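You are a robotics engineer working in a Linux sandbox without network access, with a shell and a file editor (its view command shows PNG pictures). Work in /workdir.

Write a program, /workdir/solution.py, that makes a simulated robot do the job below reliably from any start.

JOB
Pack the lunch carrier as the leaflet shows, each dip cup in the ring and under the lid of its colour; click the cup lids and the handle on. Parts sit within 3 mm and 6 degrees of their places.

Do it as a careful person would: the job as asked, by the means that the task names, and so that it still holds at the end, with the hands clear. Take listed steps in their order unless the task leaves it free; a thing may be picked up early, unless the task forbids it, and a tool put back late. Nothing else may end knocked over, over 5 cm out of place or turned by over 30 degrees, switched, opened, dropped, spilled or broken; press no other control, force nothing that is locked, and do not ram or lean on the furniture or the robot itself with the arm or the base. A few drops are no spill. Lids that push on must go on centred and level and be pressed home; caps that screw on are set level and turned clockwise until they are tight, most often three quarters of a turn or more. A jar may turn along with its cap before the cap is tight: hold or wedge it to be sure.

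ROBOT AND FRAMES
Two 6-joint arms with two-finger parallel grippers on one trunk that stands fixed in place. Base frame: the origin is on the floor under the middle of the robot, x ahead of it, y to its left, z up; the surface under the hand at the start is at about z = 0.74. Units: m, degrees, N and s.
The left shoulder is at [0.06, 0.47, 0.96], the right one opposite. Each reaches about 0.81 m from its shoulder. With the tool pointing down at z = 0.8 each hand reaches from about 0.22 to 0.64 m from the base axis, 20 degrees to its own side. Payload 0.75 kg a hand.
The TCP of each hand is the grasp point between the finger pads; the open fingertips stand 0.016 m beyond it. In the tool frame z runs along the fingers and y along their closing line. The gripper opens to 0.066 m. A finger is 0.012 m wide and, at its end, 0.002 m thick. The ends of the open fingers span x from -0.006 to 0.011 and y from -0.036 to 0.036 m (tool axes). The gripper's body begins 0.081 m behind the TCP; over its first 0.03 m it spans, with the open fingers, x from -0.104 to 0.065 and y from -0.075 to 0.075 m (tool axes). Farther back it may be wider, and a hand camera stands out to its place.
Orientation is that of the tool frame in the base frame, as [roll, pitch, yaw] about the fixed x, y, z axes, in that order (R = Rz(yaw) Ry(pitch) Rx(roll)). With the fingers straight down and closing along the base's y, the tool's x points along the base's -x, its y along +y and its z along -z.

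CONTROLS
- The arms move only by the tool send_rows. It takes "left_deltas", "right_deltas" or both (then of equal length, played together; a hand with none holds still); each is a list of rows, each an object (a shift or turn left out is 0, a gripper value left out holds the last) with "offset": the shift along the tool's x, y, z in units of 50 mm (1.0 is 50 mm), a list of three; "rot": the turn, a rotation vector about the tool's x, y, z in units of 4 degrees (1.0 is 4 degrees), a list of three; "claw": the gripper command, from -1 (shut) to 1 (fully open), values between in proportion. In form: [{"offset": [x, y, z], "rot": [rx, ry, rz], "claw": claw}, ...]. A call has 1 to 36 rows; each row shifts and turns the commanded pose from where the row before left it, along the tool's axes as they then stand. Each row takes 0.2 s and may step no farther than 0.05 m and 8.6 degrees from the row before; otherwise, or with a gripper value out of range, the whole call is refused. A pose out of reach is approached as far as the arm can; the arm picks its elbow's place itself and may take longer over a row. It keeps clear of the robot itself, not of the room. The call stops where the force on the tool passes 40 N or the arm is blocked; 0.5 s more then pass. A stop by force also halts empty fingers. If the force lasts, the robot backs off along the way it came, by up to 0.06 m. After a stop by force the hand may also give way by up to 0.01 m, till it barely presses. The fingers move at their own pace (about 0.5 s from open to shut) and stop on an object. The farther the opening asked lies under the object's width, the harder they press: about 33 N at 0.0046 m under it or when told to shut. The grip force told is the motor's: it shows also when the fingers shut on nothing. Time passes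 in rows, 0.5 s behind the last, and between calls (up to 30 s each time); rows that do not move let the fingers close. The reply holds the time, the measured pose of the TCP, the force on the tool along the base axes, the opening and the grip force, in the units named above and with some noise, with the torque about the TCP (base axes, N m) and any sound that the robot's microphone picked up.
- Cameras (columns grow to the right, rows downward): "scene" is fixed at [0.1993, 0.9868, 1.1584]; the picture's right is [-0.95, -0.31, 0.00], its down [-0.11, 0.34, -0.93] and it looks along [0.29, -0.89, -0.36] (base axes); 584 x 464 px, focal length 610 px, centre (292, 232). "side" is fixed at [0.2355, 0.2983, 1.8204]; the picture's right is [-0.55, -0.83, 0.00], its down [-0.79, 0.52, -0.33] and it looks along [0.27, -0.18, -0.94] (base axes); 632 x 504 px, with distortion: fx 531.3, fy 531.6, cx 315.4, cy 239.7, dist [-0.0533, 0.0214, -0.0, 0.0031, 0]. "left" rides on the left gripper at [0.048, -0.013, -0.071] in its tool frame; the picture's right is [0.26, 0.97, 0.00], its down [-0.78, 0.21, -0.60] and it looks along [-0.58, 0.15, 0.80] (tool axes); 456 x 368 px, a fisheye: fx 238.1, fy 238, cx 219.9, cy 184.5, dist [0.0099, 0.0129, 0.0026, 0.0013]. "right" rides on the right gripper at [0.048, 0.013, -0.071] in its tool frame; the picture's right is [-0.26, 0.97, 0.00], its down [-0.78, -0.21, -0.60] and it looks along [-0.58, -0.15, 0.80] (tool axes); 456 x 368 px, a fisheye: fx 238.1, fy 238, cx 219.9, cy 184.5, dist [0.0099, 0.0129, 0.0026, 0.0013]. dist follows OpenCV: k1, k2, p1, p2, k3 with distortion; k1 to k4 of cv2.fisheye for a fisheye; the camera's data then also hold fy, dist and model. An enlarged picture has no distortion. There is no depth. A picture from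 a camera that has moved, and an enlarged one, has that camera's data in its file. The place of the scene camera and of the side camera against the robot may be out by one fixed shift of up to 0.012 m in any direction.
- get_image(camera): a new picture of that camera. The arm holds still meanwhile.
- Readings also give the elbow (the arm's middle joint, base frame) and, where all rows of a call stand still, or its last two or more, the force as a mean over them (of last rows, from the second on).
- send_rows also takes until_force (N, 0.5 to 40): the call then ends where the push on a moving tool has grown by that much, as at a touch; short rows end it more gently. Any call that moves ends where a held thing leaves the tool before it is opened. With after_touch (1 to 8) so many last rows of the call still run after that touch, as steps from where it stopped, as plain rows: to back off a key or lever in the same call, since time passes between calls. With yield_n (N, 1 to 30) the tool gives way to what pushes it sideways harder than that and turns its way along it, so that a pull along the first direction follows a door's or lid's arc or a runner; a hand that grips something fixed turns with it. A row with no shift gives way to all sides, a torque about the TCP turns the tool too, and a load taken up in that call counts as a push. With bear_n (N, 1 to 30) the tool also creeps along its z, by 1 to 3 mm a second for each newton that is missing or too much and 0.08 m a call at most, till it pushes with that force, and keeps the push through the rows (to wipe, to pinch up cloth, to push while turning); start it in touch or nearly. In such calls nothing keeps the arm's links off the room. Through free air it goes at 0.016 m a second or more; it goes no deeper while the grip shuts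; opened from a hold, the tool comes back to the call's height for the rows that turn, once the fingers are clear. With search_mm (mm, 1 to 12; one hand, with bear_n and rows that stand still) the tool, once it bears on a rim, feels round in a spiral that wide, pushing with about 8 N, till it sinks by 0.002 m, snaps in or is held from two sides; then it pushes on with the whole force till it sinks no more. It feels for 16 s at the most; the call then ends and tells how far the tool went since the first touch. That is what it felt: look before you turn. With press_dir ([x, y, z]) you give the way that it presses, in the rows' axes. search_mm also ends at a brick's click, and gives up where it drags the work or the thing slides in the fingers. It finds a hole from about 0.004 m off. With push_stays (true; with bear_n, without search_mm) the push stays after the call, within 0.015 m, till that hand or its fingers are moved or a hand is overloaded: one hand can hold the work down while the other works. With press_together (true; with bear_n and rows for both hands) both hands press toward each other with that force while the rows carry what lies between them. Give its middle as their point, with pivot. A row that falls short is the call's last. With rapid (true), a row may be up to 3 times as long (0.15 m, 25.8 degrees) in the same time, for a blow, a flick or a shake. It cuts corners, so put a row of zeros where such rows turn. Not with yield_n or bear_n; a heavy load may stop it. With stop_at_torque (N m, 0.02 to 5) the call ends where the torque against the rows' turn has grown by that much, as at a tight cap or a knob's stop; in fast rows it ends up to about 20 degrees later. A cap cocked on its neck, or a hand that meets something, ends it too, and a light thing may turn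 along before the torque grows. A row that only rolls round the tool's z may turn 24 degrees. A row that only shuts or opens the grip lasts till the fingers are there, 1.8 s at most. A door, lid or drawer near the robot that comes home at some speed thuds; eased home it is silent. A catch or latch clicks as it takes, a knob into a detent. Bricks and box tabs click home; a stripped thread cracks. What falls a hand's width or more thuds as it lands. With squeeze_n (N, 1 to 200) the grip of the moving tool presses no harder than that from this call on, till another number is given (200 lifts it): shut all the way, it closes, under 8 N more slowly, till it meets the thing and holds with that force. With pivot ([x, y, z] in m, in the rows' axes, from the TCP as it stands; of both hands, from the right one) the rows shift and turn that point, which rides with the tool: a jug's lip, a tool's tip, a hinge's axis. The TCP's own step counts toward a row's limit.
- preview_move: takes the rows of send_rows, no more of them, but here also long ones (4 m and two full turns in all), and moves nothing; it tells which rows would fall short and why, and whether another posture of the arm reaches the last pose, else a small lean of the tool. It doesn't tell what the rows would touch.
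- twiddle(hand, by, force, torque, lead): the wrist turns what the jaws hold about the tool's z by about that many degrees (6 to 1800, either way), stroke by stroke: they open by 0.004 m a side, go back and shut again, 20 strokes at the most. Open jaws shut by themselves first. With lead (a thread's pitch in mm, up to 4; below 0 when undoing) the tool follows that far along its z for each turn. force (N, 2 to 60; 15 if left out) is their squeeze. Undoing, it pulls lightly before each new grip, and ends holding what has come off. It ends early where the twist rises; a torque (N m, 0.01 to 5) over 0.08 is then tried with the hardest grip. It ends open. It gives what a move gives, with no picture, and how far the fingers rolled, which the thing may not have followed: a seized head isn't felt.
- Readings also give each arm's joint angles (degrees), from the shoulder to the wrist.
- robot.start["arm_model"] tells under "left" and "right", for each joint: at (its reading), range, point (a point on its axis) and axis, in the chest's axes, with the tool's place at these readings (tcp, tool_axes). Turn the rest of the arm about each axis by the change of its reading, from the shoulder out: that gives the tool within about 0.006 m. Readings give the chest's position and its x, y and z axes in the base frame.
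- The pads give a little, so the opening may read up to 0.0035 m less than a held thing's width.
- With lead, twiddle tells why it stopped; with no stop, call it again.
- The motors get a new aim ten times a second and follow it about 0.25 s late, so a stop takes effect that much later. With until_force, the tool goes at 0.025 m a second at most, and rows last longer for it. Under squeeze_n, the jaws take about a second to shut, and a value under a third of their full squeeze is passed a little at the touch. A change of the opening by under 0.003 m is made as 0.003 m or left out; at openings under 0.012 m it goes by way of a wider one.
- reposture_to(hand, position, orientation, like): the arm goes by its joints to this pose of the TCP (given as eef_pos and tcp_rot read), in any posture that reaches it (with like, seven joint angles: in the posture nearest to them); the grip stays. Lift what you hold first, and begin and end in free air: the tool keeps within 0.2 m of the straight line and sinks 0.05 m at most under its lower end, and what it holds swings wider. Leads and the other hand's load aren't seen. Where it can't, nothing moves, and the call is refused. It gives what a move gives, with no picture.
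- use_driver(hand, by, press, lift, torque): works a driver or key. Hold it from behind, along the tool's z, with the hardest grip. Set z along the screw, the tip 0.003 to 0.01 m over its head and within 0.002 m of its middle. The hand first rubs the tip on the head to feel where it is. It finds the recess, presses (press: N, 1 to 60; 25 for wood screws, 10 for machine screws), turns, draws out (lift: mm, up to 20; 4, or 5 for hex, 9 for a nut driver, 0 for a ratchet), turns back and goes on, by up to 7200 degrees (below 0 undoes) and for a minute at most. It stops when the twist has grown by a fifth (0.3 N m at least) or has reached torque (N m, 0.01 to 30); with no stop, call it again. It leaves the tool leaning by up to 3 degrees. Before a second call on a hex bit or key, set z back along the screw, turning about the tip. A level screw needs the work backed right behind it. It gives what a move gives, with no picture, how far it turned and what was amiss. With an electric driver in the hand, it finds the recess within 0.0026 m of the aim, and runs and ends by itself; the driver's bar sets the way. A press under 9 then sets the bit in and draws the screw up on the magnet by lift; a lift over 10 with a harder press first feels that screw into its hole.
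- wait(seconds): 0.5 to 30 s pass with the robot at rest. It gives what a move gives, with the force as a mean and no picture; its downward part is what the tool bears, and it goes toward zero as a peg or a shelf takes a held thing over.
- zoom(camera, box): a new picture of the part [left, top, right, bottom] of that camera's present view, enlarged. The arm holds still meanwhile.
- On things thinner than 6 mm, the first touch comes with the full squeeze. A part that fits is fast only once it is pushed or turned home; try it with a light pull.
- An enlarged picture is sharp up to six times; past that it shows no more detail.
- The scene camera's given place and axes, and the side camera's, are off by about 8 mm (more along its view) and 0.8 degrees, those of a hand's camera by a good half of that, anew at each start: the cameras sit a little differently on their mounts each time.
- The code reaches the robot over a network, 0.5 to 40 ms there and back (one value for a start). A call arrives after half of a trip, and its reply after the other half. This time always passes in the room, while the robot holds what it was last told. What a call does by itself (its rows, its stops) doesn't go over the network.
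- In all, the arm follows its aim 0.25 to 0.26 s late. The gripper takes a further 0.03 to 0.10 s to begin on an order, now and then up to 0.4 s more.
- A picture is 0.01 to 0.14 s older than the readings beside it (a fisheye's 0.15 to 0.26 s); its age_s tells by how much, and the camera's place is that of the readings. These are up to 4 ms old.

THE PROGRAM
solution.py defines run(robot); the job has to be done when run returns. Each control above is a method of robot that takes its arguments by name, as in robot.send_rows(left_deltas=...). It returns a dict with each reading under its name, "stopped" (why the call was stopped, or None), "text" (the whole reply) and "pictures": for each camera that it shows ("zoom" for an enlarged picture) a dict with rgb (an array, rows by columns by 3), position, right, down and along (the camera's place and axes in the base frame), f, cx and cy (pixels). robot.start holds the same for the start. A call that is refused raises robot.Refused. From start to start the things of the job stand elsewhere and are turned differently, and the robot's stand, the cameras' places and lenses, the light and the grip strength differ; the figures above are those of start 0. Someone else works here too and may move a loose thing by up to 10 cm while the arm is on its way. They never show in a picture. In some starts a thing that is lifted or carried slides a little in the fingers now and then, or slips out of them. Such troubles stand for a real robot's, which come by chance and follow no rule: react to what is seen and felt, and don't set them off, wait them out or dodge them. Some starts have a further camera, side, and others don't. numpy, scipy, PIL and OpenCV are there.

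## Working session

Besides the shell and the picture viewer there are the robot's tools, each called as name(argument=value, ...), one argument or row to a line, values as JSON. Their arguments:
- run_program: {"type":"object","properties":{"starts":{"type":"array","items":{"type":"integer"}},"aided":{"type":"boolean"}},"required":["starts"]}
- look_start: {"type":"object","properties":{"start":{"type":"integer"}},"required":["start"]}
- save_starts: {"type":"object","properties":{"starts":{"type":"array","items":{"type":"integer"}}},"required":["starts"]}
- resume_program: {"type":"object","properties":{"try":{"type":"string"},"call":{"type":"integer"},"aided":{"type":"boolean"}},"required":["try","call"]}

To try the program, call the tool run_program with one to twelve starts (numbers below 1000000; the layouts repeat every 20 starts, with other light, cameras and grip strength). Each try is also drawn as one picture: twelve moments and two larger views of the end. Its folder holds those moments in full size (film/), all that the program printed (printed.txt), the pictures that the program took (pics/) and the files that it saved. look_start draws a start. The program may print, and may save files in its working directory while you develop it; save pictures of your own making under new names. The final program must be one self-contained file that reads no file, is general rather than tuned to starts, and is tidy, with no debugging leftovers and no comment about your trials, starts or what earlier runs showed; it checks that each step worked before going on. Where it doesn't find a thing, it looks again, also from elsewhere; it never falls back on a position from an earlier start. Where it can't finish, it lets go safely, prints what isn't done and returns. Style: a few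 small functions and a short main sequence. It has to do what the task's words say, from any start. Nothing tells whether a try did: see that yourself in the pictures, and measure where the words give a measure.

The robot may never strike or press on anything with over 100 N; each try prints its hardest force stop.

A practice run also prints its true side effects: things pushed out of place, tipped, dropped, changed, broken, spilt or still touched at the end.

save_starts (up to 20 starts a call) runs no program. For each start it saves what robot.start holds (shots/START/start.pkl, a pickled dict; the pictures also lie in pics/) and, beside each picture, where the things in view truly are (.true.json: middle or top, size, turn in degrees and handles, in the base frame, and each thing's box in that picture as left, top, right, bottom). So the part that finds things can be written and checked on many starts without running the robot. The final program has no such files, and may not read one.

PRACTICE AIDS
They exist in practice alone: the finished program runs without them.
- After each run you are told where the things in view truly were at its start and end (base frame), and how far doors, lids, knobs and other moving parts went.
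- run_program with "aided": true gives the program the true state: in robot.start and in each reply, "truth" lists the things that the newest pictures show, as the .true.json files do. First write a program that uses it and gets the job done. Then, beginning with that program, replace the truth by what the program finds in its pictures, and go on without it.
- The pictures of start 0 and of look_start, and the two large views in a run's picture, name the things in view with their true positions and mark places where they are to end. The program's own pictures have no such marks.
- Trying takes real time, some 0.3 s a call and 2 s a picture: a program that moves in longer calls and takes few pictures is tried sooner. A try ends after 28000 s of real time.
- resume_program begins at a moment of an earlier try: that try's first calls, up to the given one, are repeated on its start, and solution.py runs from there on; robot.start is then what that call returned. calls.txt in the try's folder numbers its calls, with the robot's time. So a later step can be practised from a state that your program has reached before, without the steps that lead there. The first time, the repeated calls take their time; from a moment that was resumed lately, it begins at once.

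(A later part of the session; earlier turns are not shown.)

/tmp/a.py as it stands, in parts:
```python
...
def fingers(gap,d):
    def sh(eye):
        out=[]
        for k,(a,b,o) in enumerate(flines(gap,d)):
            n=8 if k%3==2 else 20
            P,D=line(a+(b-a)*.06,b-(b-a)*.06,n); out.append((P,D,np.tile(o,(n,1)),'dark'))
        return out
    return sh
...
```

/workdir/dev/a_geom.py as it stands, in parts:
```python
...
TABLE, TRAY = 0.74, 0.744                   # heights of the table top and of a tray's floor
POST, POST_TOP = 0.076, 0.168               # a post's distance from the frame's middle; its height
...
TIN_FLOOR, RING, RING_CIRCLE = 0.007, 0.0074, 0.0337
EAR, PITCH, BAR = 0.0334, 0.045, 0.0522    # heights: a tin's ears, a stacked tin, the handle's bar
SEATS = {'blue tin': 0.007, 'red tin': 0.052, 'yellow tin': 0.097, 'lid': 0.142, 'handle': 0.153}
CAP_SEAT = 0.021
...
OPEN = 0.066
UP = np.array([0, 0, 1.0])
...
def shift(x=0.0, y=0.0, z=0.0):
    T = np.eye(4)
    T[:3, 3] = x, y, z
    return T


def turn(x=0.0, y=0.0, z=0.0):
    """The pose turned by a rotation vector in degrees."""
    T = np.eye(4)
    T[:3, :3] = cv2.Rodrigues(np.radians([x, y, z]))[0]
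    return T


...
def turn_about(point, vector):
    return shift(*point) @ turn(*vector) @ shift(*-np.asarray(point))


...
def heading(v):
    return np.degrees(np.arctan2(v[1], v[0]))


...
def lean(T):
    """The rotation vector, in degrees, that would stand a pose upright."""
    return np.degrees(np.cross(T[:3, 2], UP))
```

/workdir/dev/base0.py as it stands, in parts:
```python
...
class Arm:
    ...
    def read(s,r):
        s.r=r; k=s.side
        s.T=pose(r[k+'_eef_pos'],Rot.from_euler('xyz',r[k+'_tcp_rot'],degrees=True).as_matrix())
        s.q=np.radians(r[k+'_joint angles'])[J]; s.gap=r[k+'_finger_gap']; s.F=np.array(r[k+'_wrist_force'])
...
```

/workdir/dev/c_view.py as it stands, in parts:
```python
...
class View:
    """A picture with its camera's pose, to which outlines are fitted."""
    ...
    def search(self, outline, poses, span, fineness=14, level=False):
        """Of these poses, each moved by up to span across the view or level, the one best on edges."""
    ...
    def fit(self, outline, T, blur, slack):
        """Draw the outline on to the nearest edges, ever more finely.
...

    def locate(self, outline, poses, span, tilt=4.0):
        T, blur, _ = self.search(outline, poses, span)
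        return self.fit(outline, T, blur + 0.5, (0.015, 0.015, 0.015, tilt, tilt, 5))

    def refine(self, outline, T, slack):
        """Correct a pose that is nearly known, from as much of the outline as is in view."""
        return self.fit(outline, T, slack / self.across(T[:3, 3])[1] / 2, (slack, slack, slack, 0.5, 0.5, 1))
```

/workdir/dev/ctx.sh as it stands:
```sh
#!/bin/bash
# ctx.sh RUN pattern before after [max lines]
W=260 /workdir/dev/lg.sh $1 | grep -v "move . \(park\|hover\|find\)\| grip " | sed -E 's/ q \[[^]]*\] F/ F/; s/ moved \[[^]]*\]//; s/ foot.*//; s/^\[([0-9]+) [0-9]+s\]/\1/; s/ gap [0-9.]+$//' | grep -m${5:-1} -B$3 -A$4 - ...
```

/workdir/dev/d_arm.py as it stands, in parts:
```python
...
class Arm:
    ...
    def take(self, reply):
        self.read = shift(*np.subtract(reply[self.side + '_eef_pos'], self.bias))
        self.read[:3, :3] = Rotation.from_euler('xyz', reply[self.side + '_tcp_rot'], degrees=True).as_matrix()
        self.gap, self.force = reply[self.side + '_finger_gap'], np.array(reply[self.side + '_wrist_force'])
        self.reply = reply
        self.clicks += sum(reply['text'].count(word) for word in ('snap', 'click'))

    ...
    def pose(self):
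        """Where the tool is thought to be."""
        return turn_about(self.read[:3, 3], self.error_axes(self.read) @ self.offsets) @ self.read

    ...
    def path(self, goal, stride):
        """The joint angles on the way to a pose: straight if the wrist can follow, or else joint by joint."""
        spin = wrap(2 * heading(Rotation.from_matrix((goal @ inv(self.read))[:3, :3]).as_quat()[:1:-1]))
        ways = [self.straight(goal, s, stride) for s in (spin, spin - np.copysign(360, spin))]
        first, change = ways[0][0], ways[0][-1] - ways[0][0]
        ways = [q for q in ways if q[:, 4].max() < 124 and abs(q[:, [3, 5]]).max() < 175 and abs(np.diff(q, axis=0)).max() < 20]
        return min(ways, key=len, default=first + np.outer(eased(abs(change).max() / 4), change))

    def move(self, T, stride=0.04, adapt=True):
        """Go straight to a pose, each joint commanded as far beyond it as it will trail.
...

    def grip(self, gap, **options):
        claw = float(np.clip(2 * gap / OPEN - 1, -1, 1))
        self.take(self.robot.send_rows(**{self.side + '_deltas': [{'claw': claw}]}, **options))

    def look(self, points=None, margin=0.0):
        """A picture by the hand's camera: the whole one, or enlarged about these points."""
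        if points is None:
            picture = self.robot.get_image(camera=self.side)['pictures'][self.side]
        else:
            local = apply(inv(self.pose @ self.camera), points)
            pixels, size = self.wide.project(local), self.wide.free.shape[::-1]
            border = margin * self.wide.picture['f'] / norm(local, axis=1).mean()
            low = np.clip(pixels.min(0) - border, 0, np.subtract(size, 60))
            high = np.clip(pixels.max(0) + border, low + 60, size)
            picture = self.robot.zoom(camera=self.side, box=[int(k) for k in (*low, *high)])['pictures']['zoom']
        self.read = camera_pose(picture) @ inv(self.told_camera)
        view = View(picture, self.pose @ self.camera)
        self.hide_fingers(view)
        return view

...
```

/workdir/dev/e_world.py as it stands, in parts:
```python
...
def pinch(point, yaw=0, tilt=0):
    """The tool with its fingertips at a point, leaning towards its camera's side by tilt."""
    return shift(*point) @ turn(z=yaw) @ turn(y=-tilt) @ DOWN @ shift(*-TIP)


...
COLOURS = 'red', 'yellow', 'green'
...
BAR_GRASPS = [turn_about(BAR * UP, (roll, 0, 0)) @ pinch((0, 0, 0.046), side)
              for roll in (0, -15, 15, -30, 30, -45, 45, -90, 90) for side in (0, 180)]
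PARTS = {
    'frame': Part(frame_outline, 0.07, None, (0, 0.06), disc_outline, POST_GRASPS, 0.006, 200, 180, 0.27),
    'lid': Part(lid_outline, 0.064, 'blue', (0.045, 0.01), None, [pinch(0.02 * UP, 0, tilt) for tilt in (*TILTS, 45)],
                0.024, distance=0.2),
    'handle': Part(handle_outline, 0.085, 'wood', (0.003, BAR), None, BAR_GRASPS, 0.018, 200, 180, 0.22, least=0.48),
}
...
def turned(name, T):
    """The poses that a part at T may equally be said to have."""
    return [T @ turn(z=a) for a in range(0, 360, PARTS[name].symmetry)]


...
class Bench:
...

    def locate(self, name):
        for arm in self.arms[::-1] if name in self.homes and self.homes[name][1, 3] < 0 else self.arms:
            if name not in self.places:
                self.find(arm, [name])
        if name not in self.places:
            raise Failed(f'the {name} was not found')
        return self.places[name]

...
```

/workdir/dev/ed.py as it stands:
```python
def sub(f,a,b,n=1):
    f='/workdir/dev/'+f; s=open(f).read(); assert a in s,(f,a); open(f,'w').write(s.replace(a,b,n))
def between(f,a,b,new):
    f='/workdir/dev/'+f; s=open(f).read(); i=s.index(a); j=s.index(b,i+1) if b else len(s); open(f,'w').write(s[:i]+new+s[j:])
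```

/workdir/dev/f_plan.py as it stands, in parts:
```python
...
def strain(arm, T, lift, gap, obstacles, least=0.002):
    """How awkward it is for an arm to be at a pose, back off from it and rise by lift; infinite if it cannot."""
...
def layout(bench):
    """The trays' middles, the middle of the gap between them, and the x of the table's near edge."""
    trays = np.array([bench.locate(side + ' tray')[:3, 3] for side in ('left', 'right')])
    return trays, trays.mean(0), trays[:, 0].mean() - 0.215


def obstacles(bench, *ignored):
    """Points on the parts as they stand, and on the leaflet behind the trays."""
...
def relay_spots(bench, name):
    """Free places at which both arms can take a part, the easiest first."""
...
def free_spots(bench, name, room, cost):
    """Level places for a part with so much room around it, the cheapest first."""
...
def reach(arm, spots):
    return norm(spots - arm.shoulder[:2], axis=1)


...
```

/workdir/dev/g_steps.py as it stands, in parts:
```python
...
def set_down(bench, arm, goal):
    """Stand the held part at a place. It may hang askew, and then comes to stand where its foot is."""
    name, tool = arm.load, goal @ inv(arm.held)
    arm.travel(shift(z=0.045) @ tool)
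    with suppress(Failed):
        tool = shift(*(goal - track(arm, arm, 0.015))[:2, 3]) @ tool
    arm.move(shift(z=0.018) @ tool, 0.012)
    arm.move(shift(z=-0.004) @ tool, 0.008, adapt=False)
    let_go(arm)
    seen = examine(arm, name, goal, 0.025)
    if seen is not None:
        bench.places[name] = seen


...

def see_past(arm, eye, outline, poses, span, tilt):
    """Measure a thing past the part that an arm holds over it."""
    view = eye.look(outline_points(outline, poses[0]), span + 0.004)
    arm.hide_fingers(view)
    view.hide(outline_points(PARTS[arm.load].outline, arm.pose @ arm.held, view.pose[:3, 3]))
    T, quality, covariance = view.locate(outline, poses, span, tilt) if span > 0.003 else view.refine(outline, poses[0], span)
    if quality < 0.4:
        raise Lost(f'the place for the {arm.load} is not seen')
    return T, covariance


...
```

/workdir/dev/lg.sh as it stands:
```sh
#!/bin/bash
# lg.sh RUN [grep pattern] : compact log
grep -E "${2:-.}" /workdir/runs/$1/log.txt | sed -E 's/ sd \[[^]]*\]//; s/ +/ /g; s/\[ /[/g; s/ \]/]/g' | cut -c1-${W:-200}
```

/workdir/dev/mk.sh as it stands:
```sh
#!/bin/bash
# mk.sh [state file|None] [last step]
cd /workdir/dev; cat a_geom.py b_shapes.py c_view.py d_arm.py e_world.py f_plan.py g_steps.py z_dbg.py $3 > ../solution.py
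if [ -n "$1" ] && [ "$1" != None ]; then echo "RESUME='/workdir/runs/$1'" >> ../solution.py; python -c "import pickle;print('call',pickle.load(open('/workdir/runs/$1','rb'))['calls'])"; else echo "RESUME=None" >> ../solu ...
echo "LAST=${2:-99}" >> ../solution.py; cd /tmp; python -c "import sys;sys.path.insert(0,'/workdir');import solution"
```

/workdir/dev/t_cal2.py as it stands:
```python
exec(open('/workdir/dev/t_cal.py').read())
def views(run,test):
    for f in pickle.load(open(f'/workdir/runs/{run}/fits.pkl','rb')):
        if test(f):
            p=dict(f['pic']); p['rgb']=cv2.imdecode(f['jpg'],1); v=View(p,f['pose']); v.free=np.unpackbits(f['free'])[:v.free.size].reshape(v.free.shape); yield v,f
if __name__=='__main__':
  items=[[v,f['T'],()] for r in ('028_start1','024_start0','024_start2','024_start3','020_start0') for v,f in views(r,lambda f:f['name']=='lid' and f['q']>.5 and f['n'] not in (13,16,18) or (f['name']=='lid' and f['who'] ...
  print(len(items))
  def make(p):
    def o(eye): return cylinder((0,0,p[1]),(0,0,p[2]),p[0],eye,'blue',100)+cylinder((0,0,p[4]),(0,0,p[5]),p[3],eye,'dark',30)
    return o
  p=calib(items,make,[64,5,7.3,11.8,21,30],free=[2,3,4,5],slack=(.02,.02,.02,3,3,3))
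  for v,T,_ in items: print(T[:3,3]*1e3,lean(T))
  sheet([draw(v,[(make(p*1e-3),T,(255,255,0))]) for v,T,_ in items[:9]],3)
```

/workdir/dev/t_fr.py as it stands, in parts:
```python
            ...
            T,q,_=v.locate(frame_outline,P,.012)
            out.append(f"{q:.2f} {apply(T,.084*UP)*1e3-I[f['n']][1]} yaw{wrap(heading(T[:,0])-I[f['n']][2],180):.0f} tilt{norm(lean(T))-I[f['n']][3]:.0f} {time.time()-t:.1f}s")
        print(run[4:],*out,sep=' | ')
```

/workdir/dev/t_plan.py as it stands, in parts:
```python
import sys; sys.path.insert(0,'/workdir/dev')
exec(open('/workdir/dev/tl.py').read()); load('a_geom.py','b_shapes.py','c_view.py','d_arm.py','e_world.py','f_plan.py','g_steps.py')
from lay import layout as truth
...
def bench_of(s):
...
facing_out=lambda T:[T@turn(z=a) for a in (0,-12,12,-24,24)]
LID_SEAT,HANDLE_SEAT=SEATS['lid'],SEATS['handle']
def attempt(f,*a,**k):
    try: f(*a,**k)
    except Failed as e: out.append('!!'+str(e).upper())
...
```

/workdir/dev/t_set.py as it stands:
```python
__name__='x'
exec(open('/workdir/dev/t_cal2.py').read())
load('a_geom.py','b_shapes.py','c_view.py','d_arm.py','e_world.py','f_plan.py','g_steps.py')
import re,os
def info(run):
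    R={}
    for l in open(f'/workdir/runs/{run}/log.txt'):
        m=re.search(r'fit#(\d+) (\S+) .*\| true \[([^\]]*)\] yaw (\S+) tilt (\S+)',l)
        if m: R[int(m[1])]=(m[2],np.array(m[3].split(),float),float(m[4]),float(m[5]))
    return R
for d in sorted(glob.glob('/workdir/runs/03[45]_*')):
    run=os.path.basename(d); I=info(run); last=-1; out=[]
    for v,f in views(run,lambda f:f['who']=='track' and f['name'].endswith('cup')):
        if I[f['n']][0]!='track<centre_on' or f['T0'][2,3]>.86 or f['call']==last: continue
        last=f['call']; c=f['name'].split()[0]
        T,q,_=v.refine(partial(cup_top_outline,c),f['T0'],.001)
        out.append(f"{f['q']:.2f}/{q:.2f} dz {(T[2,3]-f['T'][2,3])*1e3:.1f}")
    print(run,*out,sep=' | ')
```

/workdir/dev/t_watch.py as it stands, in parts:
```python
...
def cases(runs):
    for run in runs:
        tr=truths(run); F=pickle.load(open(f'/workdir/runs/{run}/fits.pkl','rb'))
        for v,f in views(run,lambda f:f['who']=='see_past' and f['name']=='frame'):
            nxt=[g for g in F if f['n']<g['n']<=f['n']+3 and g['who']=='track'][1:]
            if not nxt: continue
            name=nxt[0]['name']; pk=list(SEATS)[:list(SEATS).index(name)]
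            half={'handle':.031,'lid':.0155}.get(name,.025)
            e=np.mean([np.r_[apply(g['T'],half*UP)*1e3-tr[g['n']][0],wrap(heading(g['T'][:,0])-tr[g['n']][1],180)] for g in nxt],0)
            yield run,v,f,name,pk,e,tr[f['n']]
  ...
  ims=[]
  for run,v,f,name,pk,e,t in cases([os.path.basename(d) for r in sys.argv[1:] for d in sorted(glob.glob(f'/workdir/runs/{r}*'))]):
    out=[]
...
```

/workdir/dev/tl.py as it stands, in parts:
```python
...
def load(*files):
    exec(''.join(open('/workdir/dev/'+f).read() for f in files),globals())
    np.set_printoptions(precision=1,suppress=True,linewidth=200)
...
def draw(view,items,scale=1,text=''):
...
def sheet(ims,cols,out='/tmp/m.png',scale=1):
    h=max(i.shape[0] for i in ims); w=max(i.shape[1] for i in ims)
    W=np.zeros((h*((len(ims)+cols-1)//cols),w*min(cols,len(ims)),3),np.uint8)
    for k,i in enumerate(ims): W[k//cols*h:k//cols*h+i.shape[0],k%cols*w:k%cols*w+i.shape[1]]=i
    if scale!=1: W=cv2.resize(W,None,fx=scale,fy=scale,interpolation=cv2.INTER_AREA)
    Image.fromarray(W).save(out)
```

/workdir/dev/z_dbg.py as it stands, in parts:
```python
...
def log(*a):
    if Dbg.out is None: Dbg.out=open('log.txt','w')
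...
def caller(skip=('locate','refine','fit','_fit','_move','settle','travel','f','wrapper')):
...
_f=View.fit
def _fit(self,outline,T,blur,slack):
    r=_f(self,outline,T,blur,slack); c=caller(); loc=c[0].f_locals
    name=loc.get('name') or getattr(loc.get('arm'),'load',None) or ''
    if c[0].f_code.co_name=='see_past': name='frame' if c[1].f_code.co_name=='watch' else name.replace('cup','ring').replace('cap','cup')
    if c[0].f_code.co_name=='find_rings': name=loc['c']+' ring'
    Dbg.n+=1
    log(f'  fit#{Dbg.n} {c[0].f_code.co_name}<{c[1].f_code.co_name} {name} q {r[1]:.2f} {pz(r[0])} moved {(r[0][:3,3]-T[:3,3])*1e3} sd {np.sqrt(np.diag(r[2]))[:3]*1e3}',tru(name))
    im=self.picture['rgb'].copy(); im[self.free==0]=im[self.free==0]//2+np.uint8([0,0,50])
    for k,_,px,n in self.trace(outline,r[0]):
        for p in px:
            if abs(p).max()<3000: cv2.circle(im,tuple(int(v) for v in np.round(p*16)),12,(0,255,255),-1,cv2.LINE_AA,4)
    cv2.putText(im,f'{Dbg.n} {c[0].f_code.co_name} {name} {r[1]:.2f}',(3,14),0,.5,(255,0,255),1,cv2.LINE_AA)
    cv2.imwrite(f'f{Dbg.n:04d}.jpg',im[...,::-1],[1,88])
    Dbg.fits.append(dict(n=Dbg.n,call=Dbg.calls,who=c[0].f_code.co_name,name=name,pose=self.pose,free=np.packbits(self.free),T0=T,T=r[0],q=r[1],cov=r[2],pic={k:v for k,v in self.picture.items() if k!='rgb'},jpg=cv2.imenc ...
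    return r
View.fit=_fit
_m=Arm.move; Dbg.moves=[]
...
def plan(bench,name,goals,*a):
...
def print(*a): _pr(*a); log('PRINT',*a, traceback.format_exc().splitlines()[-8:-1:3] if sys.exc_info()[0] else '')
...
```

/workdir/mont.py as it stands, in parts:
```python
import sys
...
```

```bash
cd /workdir; dev/ctx.sh 037_start24 "PRINT Trouble" 7 0; dev/lg.sh 037_start24 "grip l" | tail -22 | head -4; python mont.py 4 0.7 runs/037_start24/f00{35,36,40,45}.jpg
```

```text
118 fit#34 examine<set_down green cap q 0.62 [474.5 339.2 741.5] yaw 60.0 lean [-1.5 0.] | true [476. 344. 749.] yaw -16.0 tilt 0
118 plan frame 0.2s left start [400.1 117.5 740.] yaw 173.2 lean [0. -0.] axis [0.0, 0.0, -1.0] goal [350. 70.5 740.] yaw 180.0 lean [0. 0.] clear 80 
124 fit#35 examine<pick_up frame q 0.69 [405.2 118.7 738.6] yaw 172.6 lean [-1.9 -1.3] | true [405. 120. 824.] yaw -7.0 tilt 0
125 move l pick_up to [332.9 118.4 933.2] miss [-1.2 -0.1 -2.9] 0.5deg F [9.2 -12.8 -0.4]
127 fit#36 pick_up<fetch frame q 0.68 [407.1 113.1 740.5] yaw 173.2 lean [1.1 -0.7] | true [405. 120. 824.] yaw -7.0 tilt 0
128 move l pick_up to [331.9 123. 925.3] miss [-1.5 0.2 -1.4] 0.5deg F [9.5 -13.6 0.]
129 move l pick_up to [331.4 122.2 885.3] miss [0.7 -0.7 -1.6] 0.3deg F [1.5 -0.6 4.6]
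130 PRINT Trouble: the fingers missed the frame. [' set_down(bench, *fetch(bench, name, [T for spot in spots for T in turned(name, spot)], 0.035))', '
[104 180s] grip l (np.float64(0.055),) gap 54.9 force 0.1
[108 185s] grip l (0,) gap 37.8 force 19.3
[116 199s] grip l (0.0468,) gap 46.8 force 0.1
[119 202s] grip l (0.066,) gap 65.8 force 0.1
```

View /tmp/m.png

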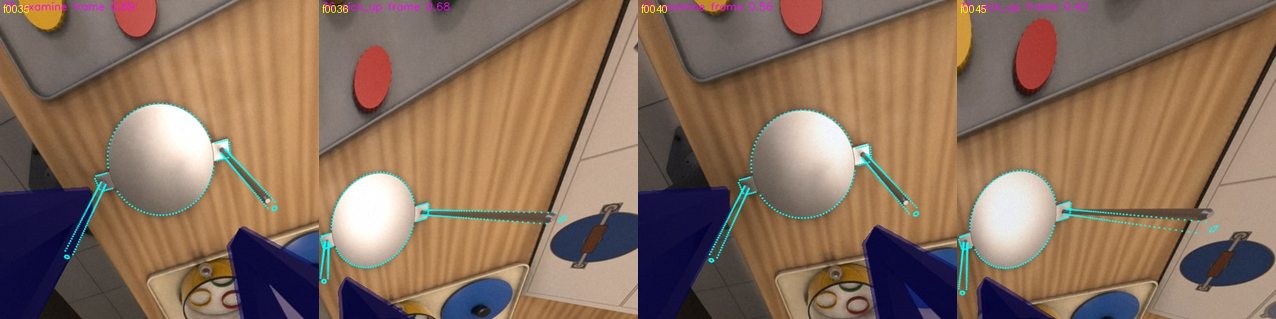

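```bash
cd /workdir/dev; cat > t_fr2.py <<'E'
exec(open('/workdir/dev/t_set.py').read().split('for d in')[0])
run='037_start24'; ims=[]
for v,f in views(run,lambda f:f['n'] in (35,36,40,45,39)):
    R=[]
    for a,b in product((-4,-2,0,2,4),repeat=2):
        T,q,c=v.locate(frame_outline,[turn_about(f['T'][:3,3],(a,b,0))@f['T']],.004); R.append((q,T,c))
    R.sort(key=lambda r:-r[0]); print(f['n'],f"was {f['q']:.2f}",f['T'][:3,3]*1e3,lean(f['T'])[:2],'cam',v.pose[:3,3]*1e3)
    for q,T,c in R[:1]+R[5:6]: print(f'    {q:.2f}',T[:3,3]*1e3,lean(T)[:2],f'{heading(T[:,0]):.1f}','sd',np.degrees(np.sqrt(np.diag(c))[3:]).round(2).tolist())
    ims.append(draw(v,[(frame_outline,R[0][1],(0,255,255))],1.0))
sheet(ims[:4],4,scale=.7)
E
OMP_NUM_THREADS=1 python t_fr2.py; ./lg.sh 037_start24 "find_fingers|tray q|scan (blue|red) tin" | cut -c1-170
```

```text
35 was 0.69 [405.2 118.7 738.6] [-1.9 -1.3] cam [ 441.   191.5 1056.5]
    0.76 [404.9 118.4 736.5] [ 0.3 -0.2] 173.2 sd [0.15, 0.12, 0.16]
    0.70 [405.2 118.7 738.2] [-1.9 -1.4] 172.6 sd [0.12, 0.12, 0.18]
36 was 0.68 [407.1 113.1 740.5] [ 1.1 -0.7] cam [ 356.6  168.9 1011.4]
    0.70 [407.3 112.8 738.5] [1.8 0.7] 173.4 sd [0.09, 0.14, 0.16]
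    0.67 [407.2 113.  739.7] [ 1.2 -0.6] 173.2 sd [0.1, 0.13, 0.17]
39 was 0.80 [396.5 110.7 738.1] [0.1 0. ] cam [ 288.6  246.5 1134.6]
    0.79 [396.4 110.7 737.9] [0. 0.] 0.7 sd [0.13, 0.06, 0.22]
    0.74 [396.3 111.1 739. ] [-0.8 -0.2] 0.7 sd [0.16, 0.07, 0.23]
40 was 0.56 [404.7 106.7 738.8] [-1.3 -1.1] cam [ 427.   188.1 1053.6]
    0.75 [404.3 106.2 735.5] [1.6 1. ] -179.0 sd [0.11, 0.11, 0.15]
    0.58 [404.8 106.5 737.8] [-1.  -0.9] -179.9 sd [0.13, 0.13, 0.19]
45 was 0.42 [403.6 105.9 741.1] [-0.8 -0.4] cam [ 348.   153.2 1003.9]
    0.74 [403.6 106.1 739.8] [2.1 1.1] -178.9 sd [0.09, 0.15, 0.18]
    0.62 [403.7 106.2 741.2] [ 1.4 -1.6] -179.2 sd [0.1, 0.14, 0.17]
[5 6s] fit#1 find_fingers<scan q 0.82 [-1.9 -0.6 10.4] yaw 0.1 lean [0.1 0.1] moved [0.2 -0.4 1.9] 
[7 6s] fit#2 examine<scan left tray q 0.69 [487.4 360.9 736.4] yaw -2.6 lean [1.6 1.6] moved [0.8 0. -2.7] | true [480. 380. 746.] yaw -90.0 tilt 0 foot [0.74, 0.753]
[11 8s] fit#4 examine<scan blue tin q 0.65 [391. 461.3 741.4] yaw 175.6 lean [-0.2 -0.2] moved [0.8 2.2 -4.] | true [396. 466. 769.] yaw -2.0 tilt 0 foot [0.744, 0.794]
[12 8s] fit#5 examine<scan red tin q 0.74 [416.2 -108.3 741.3] yaw 94.4 lean [-0.1 -0.1] moved [0.7 -2.2 -2.8] | true [560. 430. 769.] yaw -90.0 tilt 0 foot [0.744, 0.794
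[13 8s] fit#6 examine<scan red tin q 0.72 [556.1 425.7 739.9] yaw 90.3 lean [-0.1 0.4] moved [3.8 1.6 -4.5] | true [560. 430. 769.] yaw -90.0 tilt 0 foot [0.744, 0.794]
[20 20s] fit#11 find_fingers<scan q 0.87 [-1.8 -3.9 0.7] yaw 0.1 lean [0.1 0.] moved [0.4 -0.2 0.5] 
[22 20s] fit#12 examine<scan right tray q 0.73 [485.7 -203.8 744.2] yaw -0.8 lean [1.7 1.] moved [-6.9 0.2 2.7] | true [480. -190. 748.] yaw -90.0 tilt 0 foot [0.74, 0.75
```

View /tmp/m.png

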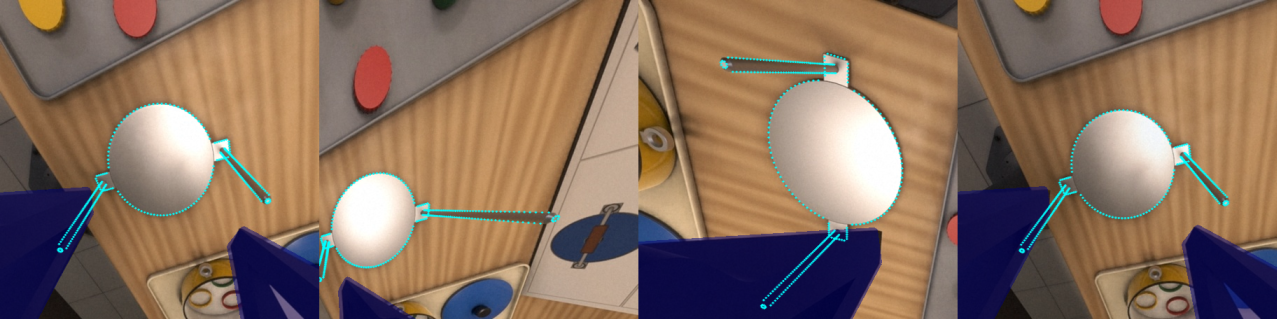

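```bash
cd /workdir/dev; cat > t_hop.py <<'E'
exec(open('/workdir/dev/t_set.py').read().split('for d in')[0])
import collections
def hop(v,o,best,slack,step=2.0):
    for _ in range(3):
        T=best[0]; fine=1.5
        new=max((v.fit(o,turn_about(T[:3,3],step*turn(z=a)[:3,0])@T,fine,slack) for a in range(0,360,45)),key=lambda f:f[1])
        if new[1]<best[1]+.015: break
        best=new
    return best
N=collections.Counter()
for d in sorted(sum((glob.glob(f'/workdir/runs/{r}*') for r in sys.argv[1:]),[])):
    run=os.path.basename(d); I=info(run); F=pickle.load(open(d+'/fits.pkl','rb'))
    for v,f in views(run,lambda f:(f['name']=='frame' and f['who'] in('examine','see_past','track','pick_up')) or (f['who']=='examine' and f['name'].endswith('tin'))):
        if f['n'] not in I or norm(f['T'][:2,3]*1e3-I[f['n']][1][:2])>40: continue
        o=PARTS[f['name']].outline
        if f['who']=='see_past':
            name=[g for g in F if g['n']<f['n'] and g['who']=='track'][-1]['name']; o=partial(stack_outline,list(SEATS)[:list(SEATS).index(name)])
        b0=v.fit(o,f['T'],.5,(.015,.015,.015,4,4,5)); t=time.time()
        b=hop(v,o,b0,(.015,.015,.015,4,4,5)); N[f['who'],f['name'][-3:]]+=1
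        if b[1]>b0[1]+.01: print(run[2:],f['n'],I[f['n']][0],f['name'],f"{f['q']:.2f} {b0[1]:.2f}->{b[1]:.2f}",lean(f['T'])[:2],lean(b[0])[:2],'true',I[f['n']][3],f'{time.time()-t:.1f}s')
print(N)
E
export OMP_NUM_THREADS=1; (python t_hop.py 034 035 > /tmp/h1 & python t_hop.py 036 037 > /tmp/h2; wait); cat /tmp/h1 /tmp/h2 | grep -v "track<" | cut -c1-140; cat /tmp/h1 /tmp/h2 | grep -c "track<"
```

```text
4_start0 152 see_past<watch frame 0.67 0.44->0.57 [ 0.9 -0.1] [0.4 0.4] true 0.0 2.3s
4_start2 168 see_past<watch frame 0.66 0.44->0.58 [0.9 0.1] [ 0.9 -0.3] true 0.0 2.3s
4_start4 160 see_past<watch frame 0.65 0.43->0.52 [ 0.4 -0.1] [0.9 0.4] true 0.0 1.9s
4_start4 173 see_past<watch frame 0.65 0.44->0.52 [ 0.3 -0. ] [0.7 0.5] true 0.0 2.0s
4_start6 13 examine<scan frame 0.76 0.75->0.77 [-0.  -0.5] [ 0.3 -0.4] true 0.0 0.4s
5_start11 91 examine<find_rings yellow tin 0.71 0.66->0.69 [-0.7 -0. ] [-0.9  0.1] true 0.0 1.0s
5_start13 21 examine<scan yellow tin 0.75 0.73->0.75 [ 0.3 -2.3] [ 0.3 -1.3] true 0.0 1.0s
5_start13 44 examine<set_down frame 0.34 0.36->0.75 [-1.2 -2.2] [ 7.  -0.6] true 7.0 1.0s
Counter({('examine', 'tin'): 98, ('see_past', 'ame'): 54, ('examine', 'ame'): 52, ('track', 'ame'): 26, ('pick_up', 'ame'): 15})
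6_start17 13 examine<scan frame 0.57 0.57->0.75 [2.3 1.6] [0.7 0.2] true 0.0 0.6s
6_start18 9 examine<scan red tin 0.18 0.18->0.23 [0.5 1.5] [-3.5  5.8] true 0.0 1.1s
6_start19 12 examine<scan frame 0.47 0.46->0.75 [-0.9  0.5] [-0.  -0.1] true 0.0 0.6s
6_start28 19 examine<scan yellow tin 0.28 0.26->0.55 [ 0.2 -0.6] [ 6.2 -5.7] true 0.0 0.8s
6_start32 47 examine<set_down frame 0.75 0.74->0.76 [-0.7  0.1] [-0.4  0.5] true 0.0 0.4s
7_start21 12 examine<scan red tin 0.57 0.54->0.65 [-0.3  0.1] [-0.1  0.2] true 0.0 1.0s
7_start22 39 examine<pick_up frame 0.74 0.74->0.76 [ 0.1 -0. ] [0.  0.4] true 0.0 0.7s
7_start22 44 examine<scan frame 0.75 0.74->0.76 [0.6 0.3] [-0. -0.] true 0.0 0.8s
7_start24 4 examine<scan blue tin 0.65 0.64->0.75 [-0.2 -0.2] [-0.3 -0.2] true 0.0 1.0s
7_start24 36 pick_up<fetch frame 0.68 0.67->0.70 [ 1.1 -0.7] [1.8 0.7] true 0.0 0.7s
7_start24 38 examine<pick_up frame 0.61 0.61->0.75 [-1.  -0.9] [1.8 1. ] true 0.0 0.9s
7_start24 40 examine<pick_up frame 0.56 0.60->0.75 [-1.3 -1.1] [1.6 1. ] true 0.0 0.5s
7_start24 42 examine<pick_up frame 0.61 0.60->0.76 [-0.9 -0.8] [1.7 1. ] true 0.0 0.5s
7_start24 44 examine<pick_up frame 0.63 0.63->0.76 [-0.7 -0.6] [1.7 1. ] true 0.0 0.7s
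7_start24 45 pick_up<fetch frame 0.42 0.42->0.62 [-0.8 -0.4] [ 1.4 -1.6] true 0.0 0.5s
7_start24 47 examine<pick_up frame 0.58 0.58->0.76 [-0.4 -0.3] [2.1 1.4] true 0.0 0.6s
7_start24 49 examine<pick_up frame 0.60 0.60->0.77 [-0.1 -0.2] [2.  1.3] true 0.0 0.7s
7_start24 51 examine<pick_up frame 0.58 0.59->0.75 [-0.2 -0.2] [2.  1.3] true 0.0 0.6s
Counter({('examine', 'tin'): 129, ('see_past', 'ame'): 74, ('examine', 'ame'): 73, ('track', 'ame'): 27, ('pick_up', 'ame'): 18})
36
```

```bash
cd /workdir/dev; cat > /tmp/ed4.py <<'E'
import sys; sys.path.insert(0,'/workdir/dev')
from ed import *
between('c_view.py','    def locate(','    def refine(','''    def locate(self, outline, poses, span, tilt=4.0):
        """Search and fit. A fit may stick at a wrong lean, so a middling one is tried from the leans around it."""
        T, blur, _ = self.search(outline, poses, span)
        slack = 0.015, 0.015, 0.015, tilt, tilt, 5
        best = self.fit(outline, T, blur + 0.5, slack)
        while 0.3 < best[1] < 0.73:
            leaning = [turn_about(best[0][:3, 3], tilt / 2 * turn(z=a)[:3, 0]) @ best[0] for a in range(0, 360, 45)]
            other = max((self.fit(outline, T, 1.5, slack) for T in leaning), key=lambda fit: fit[1])
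            if other[1] < best[1] + 0.02:
                break
            best = other
        return best

''')
sub('e_world.py',"for roll in (0, -15, 15, -30, 30, -45, 45, -90, 90) for side","for roll in range(-90, 91, 15) for side")
# log only the outcome of a locate
sub('z_dbg.py',"""def _fit(self,outline,T,blur,slack):
    r=_f(self,outline,T,blur,slack); c=caller()""","""_l=View.locate; _r=View.refine
def _locate(self,outline,poses,*a,**k): return _fit(self,outline,poses[0],_l(self,outline,poses,*a,**k))
def _refine(self,outline,T,*a,**k): return _fit(self,outline,T,_r(self,outline,T,*a,**k))
def _fit(self,outline,T,r):
    c=caller()""")
sub('z_dbg.py',"View.fit=_fit","View.locate=_locate; View.refine=_refine")
sub('z_dbg.py',"'_fit',","'_fit','_locate','_refine',")
E
python /tmp/ed4.py; cat > t_pl2.py <<'E'
exec(open('/workdir/dev/t_plan.py').read().split("if __name__")[0])
for s in 20,22,25:
    b=bench_of(s); S=pickle.load(open(f'/workdir/runs/037_start{s}/state12.pkl','rb')); b.places,b.stack=S['places'],S['stack']; out=[]
    F=b.places['frame']; goals=turned('handle',F@shift(z=HANDLE_SEAT)); print(s,F[:3,3]*1e3)
    sp=relay_spots(b,'handle'); print('  relay',[(T[:2,3]*1e3).round().tolist() for T in sp],[bool(plan(b,'handle',turned('handle',T),.035)) for T in sp])
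    attempt(bring,b,'handle',goals,.06,watch=True); print('  ',*out)
E
OMP_NUM_THREADS=1 python t_pl2.py
```

```text
20 [406.5 133.  739. ]
  relay [] []
   hhan:R60(28)60(18)w86
22 [410.8 128.5 738.5]
  relay [] []
   hhan:R60(28)60(18)w86
25 [415.7  69.4 735.1]
  relay [] []
   hhan:R60(29)60(18)w85
```

```bash
cd /workdir/dev; cat > t_pl3.py <<'E'
exec(open('/workdir/dev/t_plan.py').read().split("if __name__")[0])
for s in map(int,sys.argv[1:]):
    b=bench_of(s); out=[]; gap=layout(b)[1]; left,right=b.arms
    for c in COLOURS:
        for k in 'cup','cap': del b.places[f'{c} {k}']
    cost = lambda spots: 4 * np.maximum(0, reach(left, spots) - 0.53) + reach(right, spots)
    G=next(T for T in free_spots(b,'frame',0.03,cost) if T[2,3]==TABLE); keep=dict(b.places); res=[]
    for dx,dy,a in (.015,.015,12),(.015,.015,-12),(.015,-.015,12),(.015,-.015,-12),(-.015,-.015,12):
        b.places=dict(keep); F=b.places['frame']=shift(dx,dy)@G@turn(z=a); out=[]
        for n in SEATS:
            mouth={'lid': 0.008, 'handle': POST_TOP - SEATS['handle']}.get(n, POST_TOP - EAR - SEATS[n])
            attempt(bring,b,n,turned(n,F@shift(z=SEATS[n])),mouth+.045,watch=True)
            if n=='yellow tin':
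                for flip in 0,180:
                    for c,r in zip(COLOURS,(210,90,330)):
                        R=F@turn(z=r+flip)@shift(RING_CIRCLE,0,.104); P=obstacles(b)
                        for k,z in ('cup',0),('cap',CAP_SEAT):
                            part=PARTS[f'{c} {k}']
                            if min(strain(left,g@shift(z=z)@gr,.07,part.width+.007,P) for g in facing_out(R) for gr in part.grasps)==np.inf: out.append(f'!!{c}{k}{flip}')
        res.append(' '.join(o for o in out if '!!' in o or '->' in o) or 'ok')
    print(s,(G[:2,3]*1e3).round(),*res,sep=' | ',flush=True)
E
export OMP_NUM_THREADS=1; (python t_pl3.py 0 1 2 3 4 5 6 7 8 9 > /tmp/p1.txt 2>&1 &  python t_pl3.py 10 11 12 13 14 15 16 17 18 19 > /tmp/p2.txt 2>&1; wait); cat /tmp/p1.txt /tmp/p2.txt | cut -c1-220
```

```text
0 | [400. 125.] | ok | ok | ok | ok | ok
Traceback (most recent call last):
  File "/workdir/dev/t_pl3.py", line 3, in <module>
    b=bench_of(s); out=[]; gap=layout(b)[1]; left,right=b.arms
  File "<string>", line 7, in bench_of
TypeError: 'numpy.ndarray' object is not callable
10 | [350. 165.] | ok | ok | ok | ok | ok
Traceback (most recent call last):
  File "/workdir/dev/t_pl3.py", line 3, in <module>
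    b=bench_of(s); out=[]; gap=layout(b)[1]; left,right=b.arms
  File "<string>", line 7, in bench_of
TypeError: 'numpy.ndarray' object is not callable
```

```bash
cd /workdir/dev; sed -i 's/R=F@turn(z=r+flip)/RR=F@turn(z=r+flip)/; s/facing_out(R)/facing_out(RR)/' t_pl3.py; export OMP_NUM_THREADS=1; (python t_pl3.py 1 2 3 4 5 6 7 8 9 > /tmp/p1.txt 2>&1 &  python t_pl3.py 11 12 13 14 15 16 17 18 19 > /tmp/p2.txt 2>&1; wait); cat /tmp/p1.txt /tmp/p2.txt | cut -c1-220
```

```text
1 | [310.  75.] | ok | !!NO ARM CAN BRING THE HANDLE TO ITS PLACE | ok | !!NO ARM CAN BRING THE HANDLE TO ITS PLACE | ok
2 | [400. 115.] | ok | ok | ok | ok | ok
3 | [310.  65.] | ok | ok | ok | ok | ok
4 | [350.  65.] | ok | ok | ok | ok | ok
5 | [400.  65.] | ok | ok | ok | ok | ok
6 | [310.   5.] | ok | ok | ok | ok | ok
7 | [350.  65.] | ok | ok | ok | ok | ok
8 | [310. 115.] | ok | ok | ok | ok | ok
9 | [350. 115.] | ok | ok | ok | ok | ok
11 | [310. 165.] | ok | ok | ok | ok | ok
12 | [400.  65.] | ok | ok | ok | ok | ok
13 | [350. 115.] | ok | ok | ok | ok | ok
14 | [340. 118.] | ok | !!NO ARM CAN BRING THE HANDLE TO ITS PLACE | ok | ok | ok
15 | [310.  65.] | ok | !!NO ARM CAN BRING THE HANDLE TO ITS PLACE | ok | !!NO ARM CAN BRING THE HANDLE TO ITS PLACE | ok
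16 | [400.  65.] | ok | ok | ok | ok | ok
17 | [310.  65.] | ok | ok | ok | ok | ok
18 | [310.  15.] | ok | ok | ok | ok | ok
19 | [310. 165.] | ok | !!NO ARM CAN BRING THE HANDLE TO ITS PLACE | ok | !!NO ARM CAN BRING THE HANDLE TO ITS PLACE | ok
```

```bash
cd /workdir/dev; python - <<'E'
import sys; sys.path.insert(0,'/workdir/dev')
from ed import *
between('e_world.py','BAR_GRASPS =','PARTS = {','''BAR_GRASPS = [turn_about(BAR * UP, (roll, 0, 0)) @ pinch((0, 0, 0.046), side, tilt)
              for roll in range(-90, 91, 15) for side in (0, 180) for tilt in (0, -15, 15)]
''')
E
export OMP_NUM_THREADS=1; sed -i "s/if '!!' in o or '->' in o/if '!!' in o or '->' in o or 'han' in o/" t_pl3.py; (python t_pl3.py 1 14 0 > /tmp/p1.txt 2>&1 &  python t_pl3.py 15 19 3 > /tmp/p2.txt 2>&1; wait); cat /tmp/p1.txt /tmp/p2.txt | cut -c1-220; cd /workdir; dev/ctx.sh 037_start25 "PRINT Trouble: the lid" 9 0;  dev/ctx.sh 037_start26 "PRINT Trouble: the red" 14 0
```

```text
1 | [310.  75.] | hhan:R0(34)90(11)w133 | hhan:R15(29)90(11)w129 | hhan:R0(34)90(11)w133 | hhan:R15(29)90(11)w129 | hhan:R0(34)90(11)w133
14 | [340. 118.] | hhan:R0(66)90(11)w133 | hhan:R15(56)90(11)w129 | hhan:R0(66)90(11)w133 | hhan:R0(66)90(12)w111 | hhan:R0(66)90(11)w133
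0 | [400. 125.] | hhan:R61(23)61(19)w88 | hhan:R47(39)47(19)w50 | hhan:R47(39)47(19)w59 | hhan:R47(39)47(19)w50 | hhan:R47(39)47(19)w59
15 | [310.  65.] | hhan:R0(33)90(11)w133 | hhan:R15(26)90(11)w129 | hhan:R0(33)90(11)w133 | hhan:R15(26)90(11)w129 | hhan:R0(33)90(11)w133
19 | [310. 165.] | hhan:R0(73)90(11)w133 | hhan:R15(45)90(12)w129 | hhan:R0(73)90(11)w133 | hhan:R15(45)90(11)w129 | hhan:R0(73)90(11)w133
3 | [310.  65.] | hhan:R33(46)33(20)w52 | hhan:R33(46)33(20)w43 | hhan:R21(49)21(22)w52 | hhan:R21(49)21(24)w44 | hhan:R21(49)21(22)w52
507 MISS lid h 33 [0.2 -2.3 2.6] [-0.1 -0.2 0.5]
508 move r descend to [416.2 69.4 923.5] miss [-0.6 0.1 -1.5] 0.7deg F [3.6 3.7 2.6]
509 fit#152 track<descend lid q 0.70 [413.7 71.1 893.9] yaw 57.3 lean [0.3 -0.5] | true [412. 78. 910.] yaw -63.0 tilt 1
509 MISS lid h 14 [0.2 1.3 -1.6] [0.2 0.5 0.3]
510 move r lower_on to [416.4 68.6 912.6] miss [0.4 -0.7 -1.] 0.5deg F [5.7 9.6 1.9]
512 fit#153 track<lower_on lid q 0.62 [413.5 72.3 882.8] yaw 56.9 lean [0.3 -0.5] | true [412. 78. 900.] yaw -62.0 tilt 2
514 move r let_go to [401.2 44.6 953.5] miss [0.6 -0.4 -4.3] 0.6deg F [10.6 17.7 0.4]
515 fit#154 confirm<confirm lid q 0.71 [413.8 71.9 884.1] yaw 57.0 lean [-1.4 -1.1] | true [412. 78. 900.] yaw -62.0 tilt 2
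515 CONFIRM lid [0.9 1.6 2.6] [1.7 -0.6 -0.] proud 4.7
515 PRINT Trouble: the lid does not sit well. [" confirm(bench, eye, name, goal, 0.006 if name == 'handle' else 0.004)", ' try: _cf(bench,eye,name,goa
409 move l descend to [283. -13.4 940.5] miss [-0.6 0.1 -2.6] 0.6deg F [2.5 -3.1 4.3]
410 fit#132 track<descend red cap q 0.73 [287.2 -10.7 918.5] yaw -150.5 lean [-0.3 -0.2] | true [291. -6. 917.] yaw 164.0 tilt 0
410 MISS red cap h 49 [0.7 -0.4 -2.3] [-0.3 -0. -0.6]
411 fit#133 see_past<centre_on red cup q 0.78 [287.4 -11.6 871.5] yaw -150.0 lean [-0. 0.1] | true [292. -6. 858.] yaw 21.0 tilt 0
412 move l descend to [282.4 -14.3 901.1] miss [0.8 0.5 -1.6] 0.3deg F [2.1 -2.7 4.1]
413 fit#134 track<descend red cap q 0.66 [287.9 -10.9 880.] yaw -150.2 lean [-0.3 0.3] | true [291. -5. 878.] yaw 164.0 tilt 0
413 MISS red cap h 10 [-0.7 -0.3 -1.5] [-0.1 0.4 -0.2]
414 move l centre_on to [282.3 -14.4 893.9] miss [0.6 -0.6 3.5] 0.4deg F [3.8 -3.9 8.]
416 fit#135 track<centre_on red cap q 0.45 [287.7 -12. 872.9] yaw -150.1 lean [0.6 -0.1] | true [290. -7. 872.] yaw 164.0 tilt 8
416 fit#136 track<centre_on red cap q 0.67 [287.8 -12.2 874.2] yaw -154.7 lean [-4.1 6.8] | true [290. -7. 872.] yaw 164.0 tilt 8
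417 move l centre_on to [282.3 -14.4 890.9] miss [0.5 -0.8 2.8] 0.6deg F [-6.9 10.7 1.5]
419 fit#137 track<centre_on red cap q 0.66 [288.9 -14.6 875.2] yaw -155.0 lean [-4. 7.3] | true [291. -9. 873.] yaw 163.0 tilt 8
420 move l centre_on to [282.3 -14.4 888.9] miss [0.4 -2.6 3.9] 1.3deg F [9.6 -16.6 10.1]
422 fit#138 track<centre_on red cap q 0.59 [288.8 -12.4 875.2] yaw -154.4 lean [-3.3 6.6] | true [290. -7. 872.] yaw 164.0 tilt 5
422 PRINT Trouble: the red cap does not slip into place. [' arm, goal = centre_on(bench, name, filled_ring_outline, cup_top_outline, CAP_SEAT)', ' set
```

```bash
cd /workdir; python - <<'E'
import re,glob,numpy as np,collections
D=collections.defaultdict(list)
for d in sorted(glob.glob('runs/03[4567]_*')):
    prev=None; sett=None
    for l in open(d+'/log.txt'):
        if 'confirm<' in l: prev=re.search(r'true \[([^\]]*)\] yaw \S+ tilt (\S+)',l)
        m=re.search(r'CONFIRM (.*?) \[([^\]]*)\] \[([^\]]*)\] proud (\S+)',l)
        if m and prev:
            p,a=(np.array(m[k].split(),float) for k in (2,3)); k=m[1].split()[-1]
            D[k].append((float(m[4]),p[2],np.hypot(*a[:2]),np.hypot(*p[:2]),float(prev[1].split()[2]),float(prev[2])))
for k,v in D.items():
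    v=np.array(sorted(v)); print(k,len(v),'pct(0,10,50,90,100) proud',np.percentile(v[:,0],[0,10,50,90,100]).round(1),'dz',np.percentile(v[:,1],[0,50,90,100]).round(1),'tilt',np.percentile(v[:,2],[50,90,100]).round(1),'lat',np.percentile(v[:,3],[50,90,100]).round(1)); print('   top',v[-4:].round(1).tolist())
E
```

```text
tin 79 pct(0,10,50,90,100) proud [-1.1 -0.5  0.2  0.9  1.8] dz [-1.5 -0.1  0.6  1.6] tilt [0.2 0.5 0.9] lat [0.9 1.9 6.4]
   top [[1.2, 0.8, 0.3, 0.7, 862.0, 0.0], [1.3, 1.2, 0.1, 0.4, 817.0, 0.0], [1.5, 0.7, 0.6, 0.2, 862.0, 0.0], [1.8, 1.6, 0.2, 0.6, 772.0, 0.0]]
cup 79 pct(0,10,50,90,100) proud [-3.  -0.3  0.5  1.5  4.7] dz [-3.5  0.1  1.   3.8] tilt [1.5 2.4 3. ] lat [1.7 3.1 4.1]
   top [[2.0, 1.6, 1.3, 0.9, 858.0, 0.0], [2.2, 1.5, 2.1, 1.5, 858.0, 0.0], [2.2, 1.6, 1.9, 4.1, 858.0, 0.0], [4.7, 3.8, 3.0, 2.1, 858.0, 0.0]]
cap 76 pct(0,10,50,90,100) proud [-5.8  0.8  2.4  3.6  5.5] dz [-6.4  1.9  3.   4.8] tilt [1.2 2.2 4.2] lat [1.2 2.5 5.3]
   top [[4.4, 4.3, 0.4, 1.7, 872.0, 0.0], [4.5, 3.6, 2.6, 2.0, 872.0, 0.0], [4.5, 3.7, 2.2, 1.8, 872.0, 0.0], [5.5, 4.8, 1.9, 0.8, 871.0, 0.0]]
lid 25 pct(0,10,50,90,100) proud [0.  0.2 0.7 1.3 4.7] dz [-0.5  0.4  0.9  2.6] tilt [0.4 0.5 1.8] lat [1.  2.1 2.6]
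   top [[1.3, 0.8, 0.5, 1.3, 898.0, 0.0], [1.3, 1.0, 0.2, 2.6, 897.0, 0.0], [1.4, 1.0, 0.3, 0.9, 897.0, 0.0], [4.7, 2.6, 1.8, 1.8, 900.0, 2.0]]
handle 21 pct(0,10,50,90,100) proud [0.9 1.7 2.1 3.  3.4] dz [-0.5  0.7  1.2  1.7] tilt [0.9 1.4 1.6] lat [0.8 1.8 2.4]
   top [[2.9, 0.5, 1.6, 2.4, 924.0, 0.0], [3.0, 1.7, 0.9, 1.3, 924.0, 0.0], [3.2, 1.1, 1.4, 1.1, 924.0, 0.0], [3.4, 1.2, 1.5, 0.2, 924.0, 0.0]]
```

```bash
cd /workdir; for r in 20 23 25; do dev/ctx.sh 037_start$r "PRINT Trouble: .* has moved" 3 0 | grep fit; done; cd dev; python - <<'E'
import sys; sys.path.insert(0,'/workdir/dev')
from ed import *
between('d_arm.py','    def grip(','    def look(','''    def grip(self, gap, **options):
        """Set the fingers. A stop by force halts them and shifts the command, so they are then set once more."""
        for _ in range(2):
            self.take(self.robot.send_rows(**{self.side + '_deltas': [{'claw': float(min(1, 2 * gap / OPEN - 1))}]}, **options))
            if not self.reply['stopped']:
                break
            self.command = None

''')
sub('g_steps.py',"arm.move(shift(z=-0.004) @ tool","arm.move(shift(z=-0.002) @ tool")
sub('g_steps.py',"0.006 if name == 'handle' else 0.004)","0.006 if name == 'handle' else 0.003)")
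E
./mk.sh
```

```text
59 fit#23 examine<pick_up yellow cap q 0.66 [353.6 106.6 738.6] yaw -150.1 lean [2.8 -2.5] | true [354. 103. 745.] yaw -10.0 tilt 0
62 fit#24 pick_up<fetch yellow cap q 0.08 [354.7 107.9 738.8] yaw -150.0 lean [0. 0.] | true [415. 70. 745.] yaw -16.0 tilt 0
90 fit#31 examine<pick_up green cap q 0.58 [569.2 -292.9 742.8] yaw -0.0 lean [0.7 0.8] | true [562. -238. 749.] yaw -78.0 tilt 0
93 fit#32 pick_up<fetch green cap q 0.13 [568.9 -292.7 743.1] yaw -0.0 lean [-0. 0.] | true [561. -231. 749.] yaw -78.0 tilt 0
92 fit#33 examine<pick_up green cap q 0.80 [649.2 -287.1 738.4] yaw 45.0 lean [-0.9 -0.6] | true [649. -292. 749.] yaw 93.0 tilt 0
95 fit#34 pick_up<fetch green cap q 0.02 [649.4 -287.5 738.3] yaw 45.0 lean [0. 0.] | true [659. -239. 749.] yaw 95.0 tilt 0
```

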